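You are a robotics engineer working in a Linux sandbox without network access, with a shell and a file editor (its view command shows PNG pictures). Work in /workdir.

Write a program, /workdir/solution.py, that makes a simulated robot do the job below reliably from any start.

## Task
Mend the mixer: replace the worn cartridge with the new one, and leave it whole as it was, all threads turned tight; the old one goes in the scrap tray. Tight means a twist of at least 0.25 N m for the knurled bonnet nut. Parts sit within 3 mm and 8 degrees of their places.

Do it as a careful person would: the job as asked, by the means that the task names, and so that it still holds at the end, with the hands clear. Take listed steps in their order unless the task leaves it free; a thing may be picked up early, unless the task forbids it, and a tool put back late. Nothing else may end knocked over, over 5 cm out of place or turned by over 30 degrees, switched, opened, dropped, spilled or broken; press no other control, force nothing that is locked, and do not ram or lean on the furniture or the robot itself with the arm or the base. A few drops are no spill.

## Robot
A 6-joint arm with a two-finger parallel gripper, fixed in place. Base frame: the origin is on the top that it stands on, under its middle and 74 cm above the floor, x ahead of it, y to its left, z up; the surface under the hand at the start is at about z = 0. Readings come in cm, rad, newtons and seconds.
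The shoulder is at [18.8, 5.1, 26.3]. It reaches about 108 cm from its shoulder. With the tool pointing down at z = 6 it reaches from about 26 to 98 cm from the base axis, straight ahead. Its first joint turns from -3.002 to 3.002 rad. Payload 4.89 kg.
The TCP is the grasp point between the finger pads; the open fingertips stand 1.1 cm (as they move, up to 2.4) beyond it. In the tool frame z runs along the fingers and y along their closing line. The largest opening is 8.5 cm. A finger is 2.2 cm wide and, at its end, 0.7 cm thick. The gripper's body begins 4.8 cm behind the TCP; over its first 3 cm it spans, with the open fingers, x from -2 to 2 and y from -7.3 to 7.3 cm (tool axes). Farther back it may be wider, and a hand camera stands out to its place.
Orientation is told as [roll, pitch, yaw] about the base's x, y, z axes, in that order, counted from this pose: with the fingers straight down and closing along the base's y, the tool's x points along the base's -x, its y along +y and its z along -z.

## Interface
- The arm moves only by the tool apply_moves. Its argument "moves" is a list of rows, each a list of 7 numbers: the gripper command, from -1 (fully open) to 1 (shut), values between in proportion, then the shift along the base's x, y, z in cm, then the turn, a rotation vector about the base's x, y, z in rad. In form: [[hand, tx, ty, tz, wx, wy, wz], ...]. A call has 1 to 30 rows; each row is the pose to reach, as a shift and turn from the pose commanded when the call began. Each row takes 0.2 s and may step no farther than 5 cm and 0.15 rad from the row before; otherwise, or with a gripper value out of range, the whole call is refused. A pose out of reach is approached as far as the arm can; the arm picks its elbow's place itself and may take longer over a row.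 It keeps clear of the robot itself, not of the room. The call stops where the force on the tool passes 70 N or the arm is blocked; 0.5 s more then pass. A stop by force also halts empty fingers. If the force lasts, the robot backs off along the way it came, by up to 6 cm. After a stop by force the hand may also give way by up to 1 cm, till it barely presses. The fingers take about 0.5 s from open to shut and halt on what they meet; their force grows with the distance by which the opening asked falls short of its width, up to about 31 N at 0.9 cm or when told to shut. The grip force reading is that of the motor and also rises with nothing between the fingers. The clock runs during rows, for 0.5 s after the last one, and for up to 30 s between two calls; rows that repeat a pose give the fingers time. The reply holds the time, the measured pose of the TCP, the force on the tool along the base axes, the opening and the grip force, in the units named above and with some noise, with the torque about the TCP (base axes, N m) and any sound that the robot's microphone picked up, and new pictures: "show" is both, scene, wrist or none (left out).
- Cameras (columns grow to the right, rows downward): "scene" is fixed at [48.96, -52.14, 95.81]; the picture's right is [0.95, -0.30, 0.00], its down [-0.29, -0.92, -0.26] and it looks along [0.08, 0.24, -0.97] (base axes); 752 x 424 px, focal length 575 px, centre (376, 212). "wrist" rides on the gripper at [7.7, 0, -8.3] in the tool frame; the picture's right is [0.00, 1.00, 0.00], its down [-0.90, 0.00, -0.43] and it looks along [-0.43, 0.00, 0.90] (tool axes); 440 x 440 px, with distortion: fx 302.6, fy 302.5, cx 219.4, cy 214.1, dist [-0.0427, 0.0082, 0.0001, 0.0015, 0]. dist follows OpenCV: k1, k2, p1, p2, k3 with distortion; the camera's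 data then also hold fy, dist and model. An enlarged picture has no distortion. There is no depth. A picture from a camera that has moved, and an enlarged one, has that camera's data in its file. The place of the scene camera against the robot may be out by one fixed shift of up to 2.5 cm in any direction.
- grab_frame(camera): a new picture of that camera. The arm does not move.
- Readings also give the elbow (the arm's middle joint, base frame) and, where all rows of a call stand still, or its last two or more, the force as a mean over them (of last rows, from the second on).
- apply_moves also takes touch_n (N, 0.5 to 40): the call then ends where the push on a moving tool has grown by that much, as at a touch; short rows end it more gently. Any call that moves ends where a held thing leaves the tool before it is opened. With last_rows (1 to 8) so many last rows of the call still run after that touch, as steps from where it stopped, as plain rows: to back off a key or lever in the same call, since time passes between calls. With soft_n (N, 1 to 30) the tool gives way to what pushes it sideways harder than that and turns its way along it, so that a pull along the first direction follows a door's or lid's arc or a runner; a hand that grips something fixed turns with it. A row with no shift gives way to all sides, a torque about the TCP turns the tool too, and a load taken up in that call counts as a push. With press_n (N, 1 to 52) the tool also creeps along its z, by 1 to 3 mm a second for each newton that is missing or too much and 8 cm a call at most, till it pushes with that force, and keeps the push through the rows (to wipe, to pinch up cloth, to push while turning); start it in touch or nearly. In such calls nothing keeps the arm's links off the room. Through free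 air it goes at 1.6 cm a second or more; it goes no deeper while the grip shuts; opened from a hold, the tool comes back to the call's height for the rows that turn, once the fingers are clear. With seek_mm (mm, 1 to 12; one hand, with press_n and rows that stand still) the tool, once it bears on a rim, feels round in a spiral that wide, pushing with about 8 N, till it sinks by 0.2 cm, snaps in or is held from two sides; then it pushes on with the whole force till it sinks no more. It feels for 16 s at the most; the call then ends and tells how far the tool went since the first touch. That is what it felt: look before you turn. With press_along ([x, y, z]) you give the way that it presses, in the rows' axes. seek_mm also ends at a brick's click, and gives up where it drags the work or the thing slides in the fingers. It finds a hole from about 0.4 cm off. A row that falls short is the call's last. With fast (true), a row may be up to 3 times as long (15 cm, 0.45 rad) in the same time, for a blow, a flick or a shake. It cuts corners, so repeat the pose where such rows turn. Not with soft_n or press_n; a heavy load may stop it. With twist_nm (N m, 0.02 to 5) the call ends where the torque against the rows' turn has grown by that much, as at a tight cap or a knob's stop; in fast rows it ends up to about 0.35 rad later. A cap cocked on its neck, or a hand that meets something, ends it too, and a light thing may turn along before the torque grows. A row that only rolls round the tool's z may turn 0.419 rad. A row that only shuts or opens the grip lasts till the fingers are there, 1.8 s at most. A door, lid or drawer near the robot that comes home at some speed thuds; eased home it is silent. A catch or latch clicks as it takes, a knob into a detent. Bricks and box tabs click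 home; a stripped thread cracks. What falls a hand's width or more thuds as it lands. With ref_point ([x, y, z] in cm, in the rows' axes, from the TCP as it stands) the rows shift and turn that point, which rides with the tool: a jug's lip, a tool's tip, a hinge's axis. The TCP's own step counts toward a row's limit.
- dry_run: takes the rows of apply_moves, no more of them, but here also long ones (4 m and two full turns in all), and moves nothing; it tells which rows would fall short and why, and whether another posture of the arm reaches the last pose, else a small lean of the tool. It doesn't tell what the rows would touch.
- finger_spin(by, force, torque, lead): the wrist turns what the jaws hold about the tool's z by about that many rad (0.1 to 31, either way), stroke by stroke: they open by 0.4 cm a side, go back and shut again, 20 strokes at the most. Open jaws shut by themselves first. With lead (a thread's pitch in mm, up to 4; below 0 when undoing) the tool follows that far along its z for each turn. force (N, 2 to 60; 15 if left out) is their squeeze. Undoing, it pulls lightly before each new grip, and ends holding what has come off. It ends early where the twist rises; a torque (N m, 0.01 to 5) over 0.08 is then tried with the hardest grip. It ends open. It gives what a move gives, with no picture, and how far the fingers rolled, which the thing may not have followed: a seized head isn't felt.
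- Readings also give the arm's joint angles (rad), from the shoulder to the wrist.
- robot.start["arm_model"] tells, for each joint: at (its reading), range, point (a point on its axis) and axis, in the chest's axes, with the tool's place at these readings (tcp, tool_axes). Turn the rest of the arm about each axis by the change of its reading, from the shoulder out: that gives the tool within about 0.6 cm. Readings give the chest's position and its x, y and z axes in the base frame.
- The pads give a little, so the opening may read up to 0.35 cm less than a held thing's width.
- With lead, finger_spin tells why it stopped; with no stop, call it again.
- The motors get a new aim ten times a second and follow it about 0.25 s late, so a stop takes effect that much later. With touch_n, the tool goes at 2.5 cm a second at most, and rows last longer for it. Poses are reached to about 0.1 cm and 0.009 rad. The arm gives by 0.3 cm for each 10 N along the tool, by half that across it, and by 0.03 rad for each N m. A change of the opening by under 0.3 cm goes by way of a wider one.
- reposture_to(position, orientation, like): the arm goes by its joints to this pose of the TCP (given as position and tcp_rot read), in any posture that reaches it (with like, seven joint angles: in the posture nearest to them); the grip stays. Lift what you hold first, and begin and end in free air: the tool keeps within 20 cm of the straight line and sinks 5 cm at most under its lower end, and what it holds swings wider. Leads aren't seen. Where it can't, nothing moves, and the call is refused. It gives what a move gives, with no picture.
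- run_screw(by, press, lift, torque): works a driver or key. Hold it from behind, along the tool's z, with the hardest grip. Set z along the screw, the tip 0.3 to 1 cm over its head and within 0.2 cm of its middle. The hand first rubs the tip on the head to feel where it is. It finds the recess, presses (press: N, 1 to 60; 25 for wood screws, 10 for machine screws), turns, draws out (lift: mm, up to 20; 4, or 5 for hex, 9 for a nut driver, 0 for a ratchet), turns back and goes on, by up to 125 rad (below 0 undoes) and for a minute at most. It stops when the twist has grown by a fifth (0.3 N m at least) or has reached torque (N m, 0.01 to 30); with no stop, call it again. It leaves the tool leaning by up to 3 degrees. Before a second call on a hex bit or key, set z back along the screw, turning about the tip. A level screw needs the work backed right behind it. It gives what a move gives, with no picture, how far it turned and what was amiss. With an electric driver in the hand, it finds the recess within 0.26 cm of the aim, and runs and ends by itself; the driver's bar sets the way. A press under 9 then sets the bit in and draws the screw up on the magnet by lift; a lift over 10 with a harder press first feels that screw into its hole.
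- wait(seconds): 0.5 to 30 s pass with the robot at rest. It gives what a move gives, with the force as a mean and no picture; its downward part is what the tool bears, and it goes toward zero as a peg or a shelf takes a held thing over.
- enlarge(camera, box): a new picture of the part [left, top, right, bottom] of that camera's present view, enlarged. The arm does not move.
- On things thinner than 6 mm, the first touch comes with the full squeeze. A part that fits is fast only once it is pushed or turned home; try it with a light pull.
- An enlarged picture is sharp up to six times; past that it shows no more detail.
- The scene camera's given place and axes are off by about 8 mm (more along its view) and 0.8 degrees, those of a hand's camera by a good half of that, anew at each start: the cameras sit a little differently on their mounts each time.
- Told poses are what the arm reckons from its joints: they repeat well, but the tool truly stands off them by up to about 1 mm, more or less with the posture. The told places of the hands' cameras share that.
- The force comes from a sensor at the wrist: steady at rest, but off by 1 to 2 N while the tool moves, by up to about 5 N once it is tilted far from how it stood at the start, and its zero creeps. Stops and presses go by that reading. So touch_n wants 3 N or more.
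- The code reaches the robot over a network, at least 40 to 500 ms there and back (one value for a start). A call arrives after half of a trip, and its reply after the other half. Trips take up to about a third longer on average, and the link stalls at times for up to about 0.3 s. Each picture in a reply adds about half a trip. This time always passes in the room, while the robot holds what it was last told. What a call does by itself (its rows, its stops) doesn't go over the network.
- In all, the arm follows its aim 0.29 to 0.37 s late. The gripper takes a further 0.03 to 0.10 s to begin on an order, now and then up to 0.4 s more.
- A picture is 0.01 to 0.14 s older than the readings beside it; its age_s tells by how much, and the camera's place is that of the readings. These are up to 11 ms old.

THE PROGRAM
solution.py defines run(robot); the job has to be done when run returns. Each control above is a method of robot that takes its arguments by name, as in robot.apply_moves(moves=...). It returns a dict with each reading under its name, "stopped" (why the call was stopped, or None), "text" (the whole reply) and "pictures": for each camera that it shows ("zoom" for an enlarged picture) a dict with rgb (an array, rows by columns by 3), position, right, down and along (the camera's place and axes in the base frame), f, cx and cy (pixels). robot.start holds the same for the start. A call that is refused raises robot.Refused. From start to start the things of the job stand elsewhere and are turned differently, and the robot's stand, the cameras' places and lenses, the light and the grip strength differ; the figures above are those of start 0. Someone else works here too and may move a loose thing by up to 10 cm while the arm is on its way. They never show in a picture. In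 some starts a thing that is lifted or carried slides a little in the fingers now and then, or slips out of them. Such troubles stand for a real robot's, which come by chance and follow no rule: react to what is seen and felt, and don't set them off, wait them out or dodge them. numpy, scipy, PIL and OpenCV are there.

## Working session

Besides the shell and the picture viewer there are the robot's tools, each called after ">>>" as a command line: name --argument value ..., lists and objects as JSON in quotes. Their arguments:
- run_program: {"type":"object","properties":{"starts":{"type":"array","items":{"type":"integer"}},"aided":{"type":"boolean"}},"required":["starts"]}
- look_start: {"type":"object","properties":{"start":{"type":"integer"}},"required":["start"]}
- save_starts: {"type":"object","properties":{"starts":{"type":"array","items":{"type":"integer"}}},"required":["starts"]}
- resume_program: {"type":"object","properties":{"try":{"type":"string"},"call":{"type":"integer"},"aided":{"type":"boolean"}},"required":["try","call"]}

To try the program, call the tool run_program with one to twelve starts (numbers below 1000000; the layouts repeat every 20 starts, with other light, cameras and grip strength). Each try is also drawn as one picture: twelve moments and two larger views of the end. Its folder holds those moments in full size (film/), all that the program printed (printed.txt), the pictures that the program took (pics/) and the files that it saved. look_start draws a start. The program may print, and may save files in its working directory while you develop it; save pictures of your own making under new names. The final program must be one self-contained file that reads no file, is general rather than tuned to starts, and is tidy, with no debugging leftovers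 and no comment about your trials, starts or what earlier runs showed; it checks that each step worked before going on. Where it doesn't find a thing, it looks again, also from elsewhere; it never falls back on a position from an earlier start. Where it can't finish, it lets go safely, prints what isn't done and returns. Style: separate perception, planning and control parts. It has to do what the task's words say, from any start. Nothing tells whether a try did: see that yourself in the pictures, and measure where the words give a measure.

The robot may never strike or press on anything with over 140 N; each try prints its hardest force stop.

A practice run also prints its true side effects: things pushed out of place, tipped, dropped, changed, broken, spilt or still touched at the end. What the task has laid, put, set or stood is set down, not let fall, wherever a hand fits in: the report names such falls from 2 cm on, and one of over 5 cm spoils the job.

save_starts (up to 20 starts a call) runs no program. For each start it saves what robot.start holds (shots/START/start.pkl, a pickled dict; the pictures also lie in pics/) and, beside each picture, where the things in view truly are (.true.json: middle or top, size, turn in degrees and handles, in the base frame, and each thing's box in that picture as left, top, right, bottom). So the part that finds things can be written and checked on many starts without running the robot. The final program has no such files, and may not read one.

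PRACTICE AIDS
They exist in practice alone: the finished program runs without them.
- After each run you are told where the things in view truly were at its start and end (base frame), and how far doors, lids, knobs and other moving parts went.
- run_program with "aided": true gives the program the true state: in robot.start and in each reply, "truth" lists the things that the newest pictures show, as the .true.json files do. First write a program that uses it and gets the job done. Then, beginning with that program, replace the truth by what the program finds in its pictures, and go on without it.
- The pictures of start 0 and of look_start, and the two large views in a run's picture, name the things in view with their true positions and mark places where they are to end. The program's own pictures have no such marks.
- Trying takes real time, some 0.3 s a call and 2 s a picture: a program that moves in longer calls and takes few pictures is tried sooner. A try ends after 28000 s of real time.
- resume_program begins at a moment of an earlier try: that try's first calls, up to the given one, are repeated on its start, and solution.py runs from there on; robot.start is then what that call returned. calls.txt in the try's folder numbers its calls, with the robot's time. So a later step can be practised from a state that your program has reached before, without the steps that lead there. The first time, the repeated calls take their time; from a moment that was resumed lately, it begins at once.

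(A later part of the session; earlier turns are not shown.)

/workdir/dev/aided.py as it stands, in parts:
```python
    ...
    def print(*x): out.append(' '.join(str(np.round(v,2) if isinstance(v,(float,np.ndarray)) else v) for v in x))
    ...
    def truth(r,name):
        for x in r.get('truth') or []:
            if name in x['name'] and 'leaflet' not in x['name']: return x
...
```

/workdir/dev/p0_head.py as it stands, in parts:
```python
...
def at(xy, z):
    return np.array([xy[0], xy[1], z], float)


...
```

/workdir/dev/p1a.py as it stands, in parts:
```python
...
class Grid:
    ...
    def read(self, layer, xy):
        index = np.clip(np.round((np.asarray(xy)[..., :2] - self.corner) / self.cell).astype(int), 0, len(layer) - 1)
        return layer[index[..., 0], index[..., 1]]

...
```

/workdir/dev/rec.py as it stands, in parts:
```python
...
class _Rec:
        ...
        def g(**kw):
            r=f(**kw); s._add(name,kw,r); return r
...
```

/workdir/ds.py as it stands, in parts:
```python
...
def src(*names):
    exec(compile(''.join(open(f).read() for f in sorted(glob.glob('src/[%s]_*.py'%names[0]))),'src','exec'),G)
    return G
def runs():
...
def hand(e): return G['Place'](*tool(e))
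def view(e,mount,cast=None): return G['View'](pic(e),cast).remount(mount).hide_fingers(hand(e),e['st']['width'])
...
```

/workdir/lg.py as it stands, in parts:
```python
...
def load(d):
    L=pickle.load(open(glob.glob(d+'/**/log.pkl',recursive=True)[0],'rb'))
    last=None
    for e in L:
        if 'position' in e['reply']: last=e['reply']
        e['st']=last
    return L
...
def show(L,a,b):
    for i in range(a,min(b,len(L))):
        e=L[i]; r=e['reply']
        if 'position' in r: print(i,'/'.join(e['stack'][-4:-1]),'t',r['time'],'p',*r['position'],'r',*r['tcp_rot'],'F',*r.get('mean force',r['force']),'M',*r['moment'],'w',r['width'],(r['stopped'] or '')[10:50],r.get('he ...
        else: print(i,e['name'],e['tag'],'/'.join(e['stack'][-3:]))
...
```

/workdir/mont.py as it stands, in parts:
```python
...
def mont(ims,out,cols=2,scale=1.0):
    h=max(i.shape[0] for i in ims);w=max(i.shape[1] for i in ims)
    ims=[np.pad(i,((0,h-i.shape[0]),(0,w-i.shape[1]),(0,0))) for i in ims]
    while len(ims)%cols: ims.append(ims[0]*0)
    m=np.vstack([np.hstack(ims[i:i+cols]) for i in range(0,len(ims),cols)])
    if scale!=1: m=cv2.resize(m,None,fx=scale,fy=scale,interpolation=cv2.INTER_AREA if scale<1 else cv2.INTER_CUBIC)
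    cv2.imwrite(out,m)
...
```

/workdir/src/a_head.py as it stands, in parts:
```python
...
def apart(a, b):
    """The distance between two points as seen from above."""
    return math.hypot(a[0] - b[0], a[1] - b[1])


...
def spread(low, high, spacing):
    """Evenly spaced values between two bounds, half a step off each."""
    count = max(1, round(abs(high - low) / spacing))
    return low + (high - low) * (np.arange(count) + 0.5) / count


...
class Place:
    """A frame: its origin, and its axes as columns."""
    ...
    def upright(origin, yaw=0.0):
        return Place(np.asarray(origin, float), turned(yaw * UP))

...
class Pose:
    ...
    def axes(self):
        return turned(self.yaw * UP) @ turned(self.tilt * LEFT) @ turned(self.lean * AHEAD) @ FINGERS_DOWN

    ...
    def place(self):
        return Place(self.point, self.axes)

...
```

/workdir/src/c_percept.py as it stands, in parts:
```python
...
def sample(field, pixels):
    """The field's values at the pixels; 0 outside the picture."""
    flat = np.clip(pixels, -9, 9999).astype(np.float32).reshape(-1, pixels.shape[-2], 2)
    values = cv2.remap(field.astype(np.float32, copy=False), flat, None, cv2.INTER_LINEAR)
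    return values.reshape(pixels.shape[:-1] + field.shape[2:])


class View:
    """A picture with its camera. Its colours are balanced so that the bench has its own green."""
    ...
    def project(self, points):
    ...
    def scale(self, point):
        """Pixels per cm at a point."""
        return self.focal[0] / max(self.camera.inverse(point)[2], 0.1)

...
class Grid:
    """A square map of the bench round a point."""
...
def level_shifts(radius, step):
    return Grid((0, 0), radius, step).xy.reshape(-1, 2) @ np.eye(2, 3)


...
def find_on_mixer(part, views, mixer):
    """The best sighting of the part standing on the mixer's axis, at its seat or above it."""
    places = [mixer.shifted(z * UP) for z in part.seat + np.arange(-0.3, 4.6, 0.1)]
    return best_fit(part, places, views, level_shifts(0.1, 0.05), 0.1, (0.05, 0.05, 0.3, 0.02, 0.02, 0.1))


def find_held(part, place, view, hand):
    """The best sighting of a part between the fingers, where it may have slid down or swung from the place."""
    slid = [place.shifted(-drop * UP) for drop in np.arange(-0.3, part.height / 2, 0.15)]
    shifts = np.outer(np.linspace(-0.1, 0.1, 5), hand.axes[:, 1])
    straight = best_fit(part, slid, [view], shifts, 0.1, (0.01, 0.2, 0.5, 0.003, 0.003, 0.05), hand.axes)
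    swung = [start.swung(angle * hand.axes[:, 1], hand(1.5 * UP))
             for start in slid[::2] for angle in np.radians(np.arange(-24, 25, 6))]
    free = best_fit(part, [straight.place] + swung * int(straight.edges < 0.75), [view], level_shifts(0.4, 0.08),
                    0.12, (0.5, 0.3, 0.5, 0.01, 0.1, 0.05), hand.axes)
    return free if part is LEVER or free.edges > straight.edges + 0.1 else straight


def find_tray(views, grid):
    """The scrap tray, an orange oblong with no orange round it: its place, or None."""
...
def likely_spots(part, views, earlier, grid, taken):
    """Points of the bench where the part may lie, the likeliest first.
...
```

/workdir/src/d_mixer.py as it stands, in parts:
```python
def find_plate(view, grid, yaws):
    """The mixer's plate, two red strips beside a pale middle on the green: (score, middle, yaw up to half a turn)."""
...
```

```bash
cd /workdir && ls src && python - <<'E'
p='src/c_percept.py'; s=open(p).read()
s=s.replace("    shifts = level_shifts(0.1, 0.05)\n    straight","    shifts = np.outer(np.linspace(-0.1, 0.1, 5), hand.axes[:, 1])\n    straight")
open(p,'w').write(s)
E
cat > t.py <<'E'
from ds import *
globals().update(src('a-d'))
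R=runs()
P=dict(lever=LEVER,dome=DOME,nut=NUT,worn=WORN,new=NEW)
for n,L,M,psi,mount,cast in R:
    sv=[view(e,mount,cast) for e in L if e['tag']=='survey']; g=Grid(M,45,.5)
    tr=find_tray(sv,g); T=truth(L[0],'tray'); N=truth(L[0],'new')
    sp=[(round(apart(s,N['centre']),1),round(float(likely_spots.dbg),2)) for s in likely_spots(NEW,sv,sv,g,np.zeros(g.xy.shape[:2],bool))]
    line='%s tray %.2f d%.1f y%.0f new %s'%(n,find_tray.dbg,apart(tr.origin,T['top']),(math.degrees(tr.yaw)-T['yaw']+90)%180-90,sp[:3])
    for e in L:
        t=e['tag'].split()
        if e['tag'] in('hover tray','in tray'):
            tr=find_tray([view(e,mount,cast)],Grid(T['top'],20,.25)); line+=' T%.2f d%.1f'%(find_tray.dbg,apart(tr.origin,T['top']) if tr else -1)
        if t and t[0] in('top','fitted'):
            p=P[t[1]]; s=find_on_mixer(p,[view(e,mount,cast)],Place.upright(M,psi)); line+=' |%s %.2f %d %d'%(t[1][:2],s.place.origin[2]-p.seat,s.edges*100,s.colour*100)
    print(line)
E
time python t.py
```

```text
a_head.py
b_parts.py
c_percept.py
d_mixer.py
20 tray 0.92 d0.3 y0 new [(11.1, 0.34), (0.7, 0.26), (21.4, 0.09)] |le -0.03 93 92 |do 0.21 83 100 |nu 0.03 80 95 |wo -0.09 78 93 T0.79 d0.2 T0.75 d0.0 |ne 1.94 76 90 |nu 0.45 80 83 |do 0.31 71 100
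26 tray 0.75 d0.7 y1 new [(35.6, 0.42), (0.8, 0.3), (48.0, 0.1)] |le -0.04 95 92 |do 0.21 86 100 |nu 0.04 79 93 |wo -0.16 79 98 T0.75 d0.0 T0.76 d0.0 |ne -0.05 85 73 |nu 0.08 75 71 |do 0.19 73 100 |le -0.09 86 92
32 tray 0.79 d0.5 y1 new [(36.5, 0.38), (0.8, 0.29), (37.6, 0.1)] |le -0.00 98 91 |do 0.23 85 99 |nu 0.06 81 94 |wo -0.21 75 97 T0.74 d0.0 T0.75 d0.0 |ne 0.05 87 73 |nu 0.10 72 65 |do 0.19 73 99 |le 0.15 89 93
21 tray 0.68 d0.7 y0 new [(0.6, 0.42), (44.4, 0.4), (77.9, 0.33)] |le -0.09 93 92 |do 0.23 81 96 |nu 0.14 86 95 |wo -0.23 80 96 T0.72 d0.0 T0.77 d0.0 |ne -0.10 89 69 |nu 0.01 75 80 |do 0.03 40 24 |le -0.07 89 92
22 tray 0.89 d0.4 y-0 new [(36.0, 0.4), (0.5, 0.28), (48.7, 0.1)] |le -0.10 89 92
23 tray 0.93 d0.2 y9 new [(26.2, 0.42), (0.9, 0.37), (52.3, 0.27)] |le -0.04 94 91 |do 0.21 85 100 |nu 0.06 77 91 |wo -0.25 80 97 T0.74 d0.0 T0.77 d0.0 |ne -0.19 86 64 |nu 0.16 77 56 |do 0.28 81 100 |le -0.01 89 92
24 tray 0.90 d0.4 y-0 new [(27.9, 0.41), (1.0, 0.3), (35.3, 0.1)] |le -0.10 91 92 |do 0.23 79 100 |nu 0.08 82 95 |wo -0.06 79 96 T0.75 d0.0 T0.75 d0.0 |ne -0.09 84 74 |nu 0.03 75 68 |do 0.18 74 99 |le -0.10 82 92
25 tray 0.75 d0.8 y1 new [(37.2, 0.42), (0.7, 0.31), (48.9, 0.11)] |le 0.05 95 92
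27 tray 0.93 d0.1 y-3 new [(24.4, 0.31), (0.6, 0.29), (27.3, 0.1)] |le -0.10 94 91 |do 0.20 77 99 |nu 0.03 76 96 |wo -0.08 79 96 T0.89 d0.3 T0.73 d0.0 |ne -0.17 85 69 |nu 0.09 75 56 |do 0.23 68 100 |le -0.07 88 92
28 tray 0.74 d0.7 y1 new [(13.3, 0.41), (0.7, 0.31), (23.3, 0.11)] |le -0.06 94 92
29 tray 0.88 d0.3 y-0 new [(41.3, 0.41), (1.1, 0.38), (41.4, 0.11)] |le -0.15 95 92
30 tray 0.89 d0.1 y0 new [(40.6, 0.4), (0.6, 0.36), (50.8, 0.09)] |le -0.04 90 92 |do 0.21 78 100 |nu 0.08 81 94 |wo -0.10 73 97 T0.74 d0.0 T0.74 d0.0 |ne -0.11 85 64 |nu 0.19 74 79 |do 0.16 65 100 |le -0.05 80 92
34 tray 0.61 d0.2 y1 new [(1.2, 0.35), (35.4, 0.33), (42.1, 0.09)] |le -0.02 95 92 |do 0.27 83 100 |nu 0.08 81 94 |wo -0.27 78 95 T0.58 d0.2 T0.51 d0.2 |ne -0.09 84 73 |nu 0.14 76 67 |do 0.36 73 100
37 tray 0.97 d0.6 y0 new [(27.3, 0.41), (0.8, 0.33), (36.9, 0.11)] |le -0.09 95 91
38 tray 0.76 d0.7 y1 new [(32.5, 0.39), (0.4, 0.28), (42.1, 0.09)] |le -0.07 90 92 |do 0.22 77 97 |nu 0.06 80 94 |wo 0.00 76 97 T0.69 d0.0 T0.77 d0.0
real	0m23.892s
user	0m23.267s
sys	0m0.765s
```

```bash
cd /workdir && cat > tplate.py <<'E'
from ds import *
import json
globals().update(src('a-d'))
out=[]
for n in range(40):
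    st=pickle.load(open(f'shots/{n}/start.pkl','rb'))
    tj=json.load(open(glob.glob(f'shots/{n}/**/*scene*.true.json',recursive=True)[0]))
    tj=tj if isinstance(tj,list) else next(v for v in tj.values() if isinstance(v,list))
    d=[x for x in tj if 'dome' in x['name']]
    M=np.array(d[0]['centre'][:2]) if d else None
    s='%d'%n
    for cam in('scene','wrist'):
        v=View(st['pictures'][cam]); g=Grid((40,-10),70,.5); yaws=spread(0,math.pi,.1)
        sc,m,y=find_plate(v,g,yaws)
        if M is None: M=m
        px=v.project(at(M,0)); v._colours={}; cv2.circle(v.clear,tuple(int(np.clip(x,-9999,9999)) for x in px),int(min(999,8*v.scale(at(M,0)))),0,-1)
        s+=' %s %.2f d%.0f fp %.3f'%(cam[0],sc,apart(m,M) if m is not None else -1,find_plate(v,g,yaws)[0])
    out.append(s)
for i in range(20): print(out[i],'   ',out[i+20])
E
time python tplate.py
```

```text
0 s 0.52 d1 fp 0.045 w 0.25 d0 fp 0.046     20 s 0.25 d1 fp 0.031 w 0.36 d0 fp 0.036
1 s 0.47 d1 fp 0.037 w 0.46 d1 fp 0.039     21 s 0.50 d1 fp 0.032 w 0.04 d3 fp 0.030
2 s 0.11 d3 fp 0.035 w 0.31 d1 fp 0.067     22 s 0.40 d2 fp 0.043 w 0.54 d1 fp 0.039
3 s 0.11 d1 fp 0.043 w 0.28 d1 fp 0.038     23 s 0.22 d1 fp 0.042 w 0.05 d31 fp 0.047
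4 s 0.47 d0 fp 0.034 w 0.20 d1 fp 0.029     24 s 0.63 d3 fp 0.097 w 0.16 d0 fp 0.057
5 s 0.36 d2 fp 0.034 w 0.20 d0 fp 0.043     25 s 0.57 d1 fp 0.043 w 0.37 d0 fp 0.054
6 s 0.61 d2 fp 0.076 w 0.15 d0 fp 0.039     26 s 0.50 d1 fp 0.027 w 0.19 d0 fp 0.091
7 s 0.29 d3 fp 0.071 w 0.01 d25 fp 0.014     27 s 0.48 d1 fp 0.032 w 0.21 d1 fp 0.049
8 s 0.60 d3 fp 0.074 w 0.39 d1 fp 0.036     28 s 0.17 d0 fp 0.033 w 0.30 d1 fp 0.059
9 s 0.34 d1 fp 0.034 w 0.54 d2 fp 0.059     29 s 0.53 d1 fp 0.033 w 0.09 d0 fp 0.048
10 s 0.61 d2 fp 0.048 w 0.35 d0 fp 0.039     30 s 0.58 d2 fp 0.054 w 0.22 d0 fp 0.057
11 s 0.19 d1 fp 0.028 w 0.10 d2 fp 0.033     31 s 0.61 d1 fp 0.042 w 0.18 d0 fp 0.046
12 s 0.45 d0 fp 0.035 w 0.39 d0 fp 0.033     32 s 0.38 d2 fp 0.054 w 0.04 d23 fp 0.038
13 s 0.41 d1 fp 0.042 w 0.42 d1 fp 0.044     33 s 0.57 d5 fp 0.068 w 0.25 d2 fp 0.057
14 s 0.19 d1 fp 0.033 w 0.56 d0 fp 0.031     34 s 0.60 d0 fp 0.053 w 0.11 d1 fp 0.020
15 s 0.51 d2 fp 0.041 w 0.14 d0 fp 0.045     35 s 0.57 d1 fp 0.066 w 0.24 d1 fp 0.030
16 s 0.53 d1 fp 0.036 w 0.48 d0 fp 0.037     36 s 0.68 d1 fp 0.089 w 0.38 d0 fp 0.037
17 s 0.22 d1 fp 0.029 w 0.17 d1 fp 0.037     37 s 0.26 d2 fp 0.102 w 0.05 d48 fp 0.049
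18 s 0.20 d1 fp 0.037 w 0.38 d1 fp 0.032     38 s 0.42 d1 fp 0.033 w 0.26 d1 fp 0.020
19 s 0.26 d2 fp 0.048 w 0.06 d10 fp 0.044     39 s 0.56 d3 fp 0.049 w 0.12 d0 fp 0.060
real	2m1.735s
user	1m59.231s
sys	0m2.587s
```

```bash
cd /workdir && grep -rhi -m3 -E "dry|would" runs/00*/printed.txt | head -8; grep -n "dry" dev/*.py | head; cat > t.py <<'E'
from ds import *
import re,collections
globals().update(src('a-d'))
R=runs(); C=collections.Counter(); H=collections.Counter()
for n,L,*_ in R:
    for e in L:
        s=e['reply'].get('stopped')
        if s: C[re.sub(r'-?[\d.]+','#',s)]+=1
        if e['reply'].get('heard'): H[repr(e['reply']['heard'])]+=1
for k,v in C.items(): print(v,k)
print(H); print(R[0][1][5]['reply'].keys())
n,L,M,psi,mount,cast=[r for r in R if r[0]=='25'][0]
show(L,26,33)
# spout profile: side views warped to the vertical plane through the spout
n,L,M,psi,mount,cast=[r for r in R if r[0]=='24'][0]
ims=[]
for i in (3,9,53):
    v=view(L[i],mount,cast); x,z=np.meshgrid(np.arange(-4,16,.04),np.arange(16,0,-.04)); P=Place.upright(M,psi)(np.dstack([x,0*x,z]))
    im=sample(v.rgb,v.project(P))[:,:,::-1].astype(np.uint8).copy(); im[::50]=(0,255,255); im[:,::50]=(0,255,255); ims.append(im)
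mont(ims,'v/a.png',3)
E
python t.py
```

```text
86 stopped in row #: the force on the tool changed by as much as was asked; the commanded pose now lies on the row's line, as far along as the tool got
3 stopped in row #: the held thing left the tool; the commanded pose is now the measured one
8 stopped in row #: the torque grew by the amount asked; the commanded pose is now the measured one
2 stopped in row #: the force on the tool passed its limit at # N (the readings are from after the stop); the commanded pose is now the measured one
5 stopped in row #: it sank and bears again, or is held from two sides; the commanded pose is now the measured one
Counter({"'pop'": 25, "'snap'": 13, "'thud'": 2})
dict_keys(['stopped', 'text', 'time', 'position', 'tcp_rot', 'force', 'moment', 'width', 'finger_force', 'joint angles', 'elbow', "joints allow a turn about the tool's z of", 'chest position', 'chest axes', 'truth', 'pictures'])
26 mv/move/glide t 33.3 p 47.89 -10.03 16.11 r -0.002 0.0 -1.393 F -0.9 -0.4 -1.4 M 0.08 -0.13 0.01 w 3.78  
27 mv/move/glide t 34.4 p 47.88 -10.02 18.03 r -0.002 0.0 -1.393 F -0.6 0.0 -2.1 M 0.02 -0.08 0.01 w 3.78  
28 enlarge hand lever up run/park/inhand
29 mv/move/glide t 36.5 p 32.01 -8.3 18.01 r -0.002 0.0 -1.393 F -0.1 -0.2 -0.2 M 0.03 -0.01 0.01 w 3.78  thud
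```

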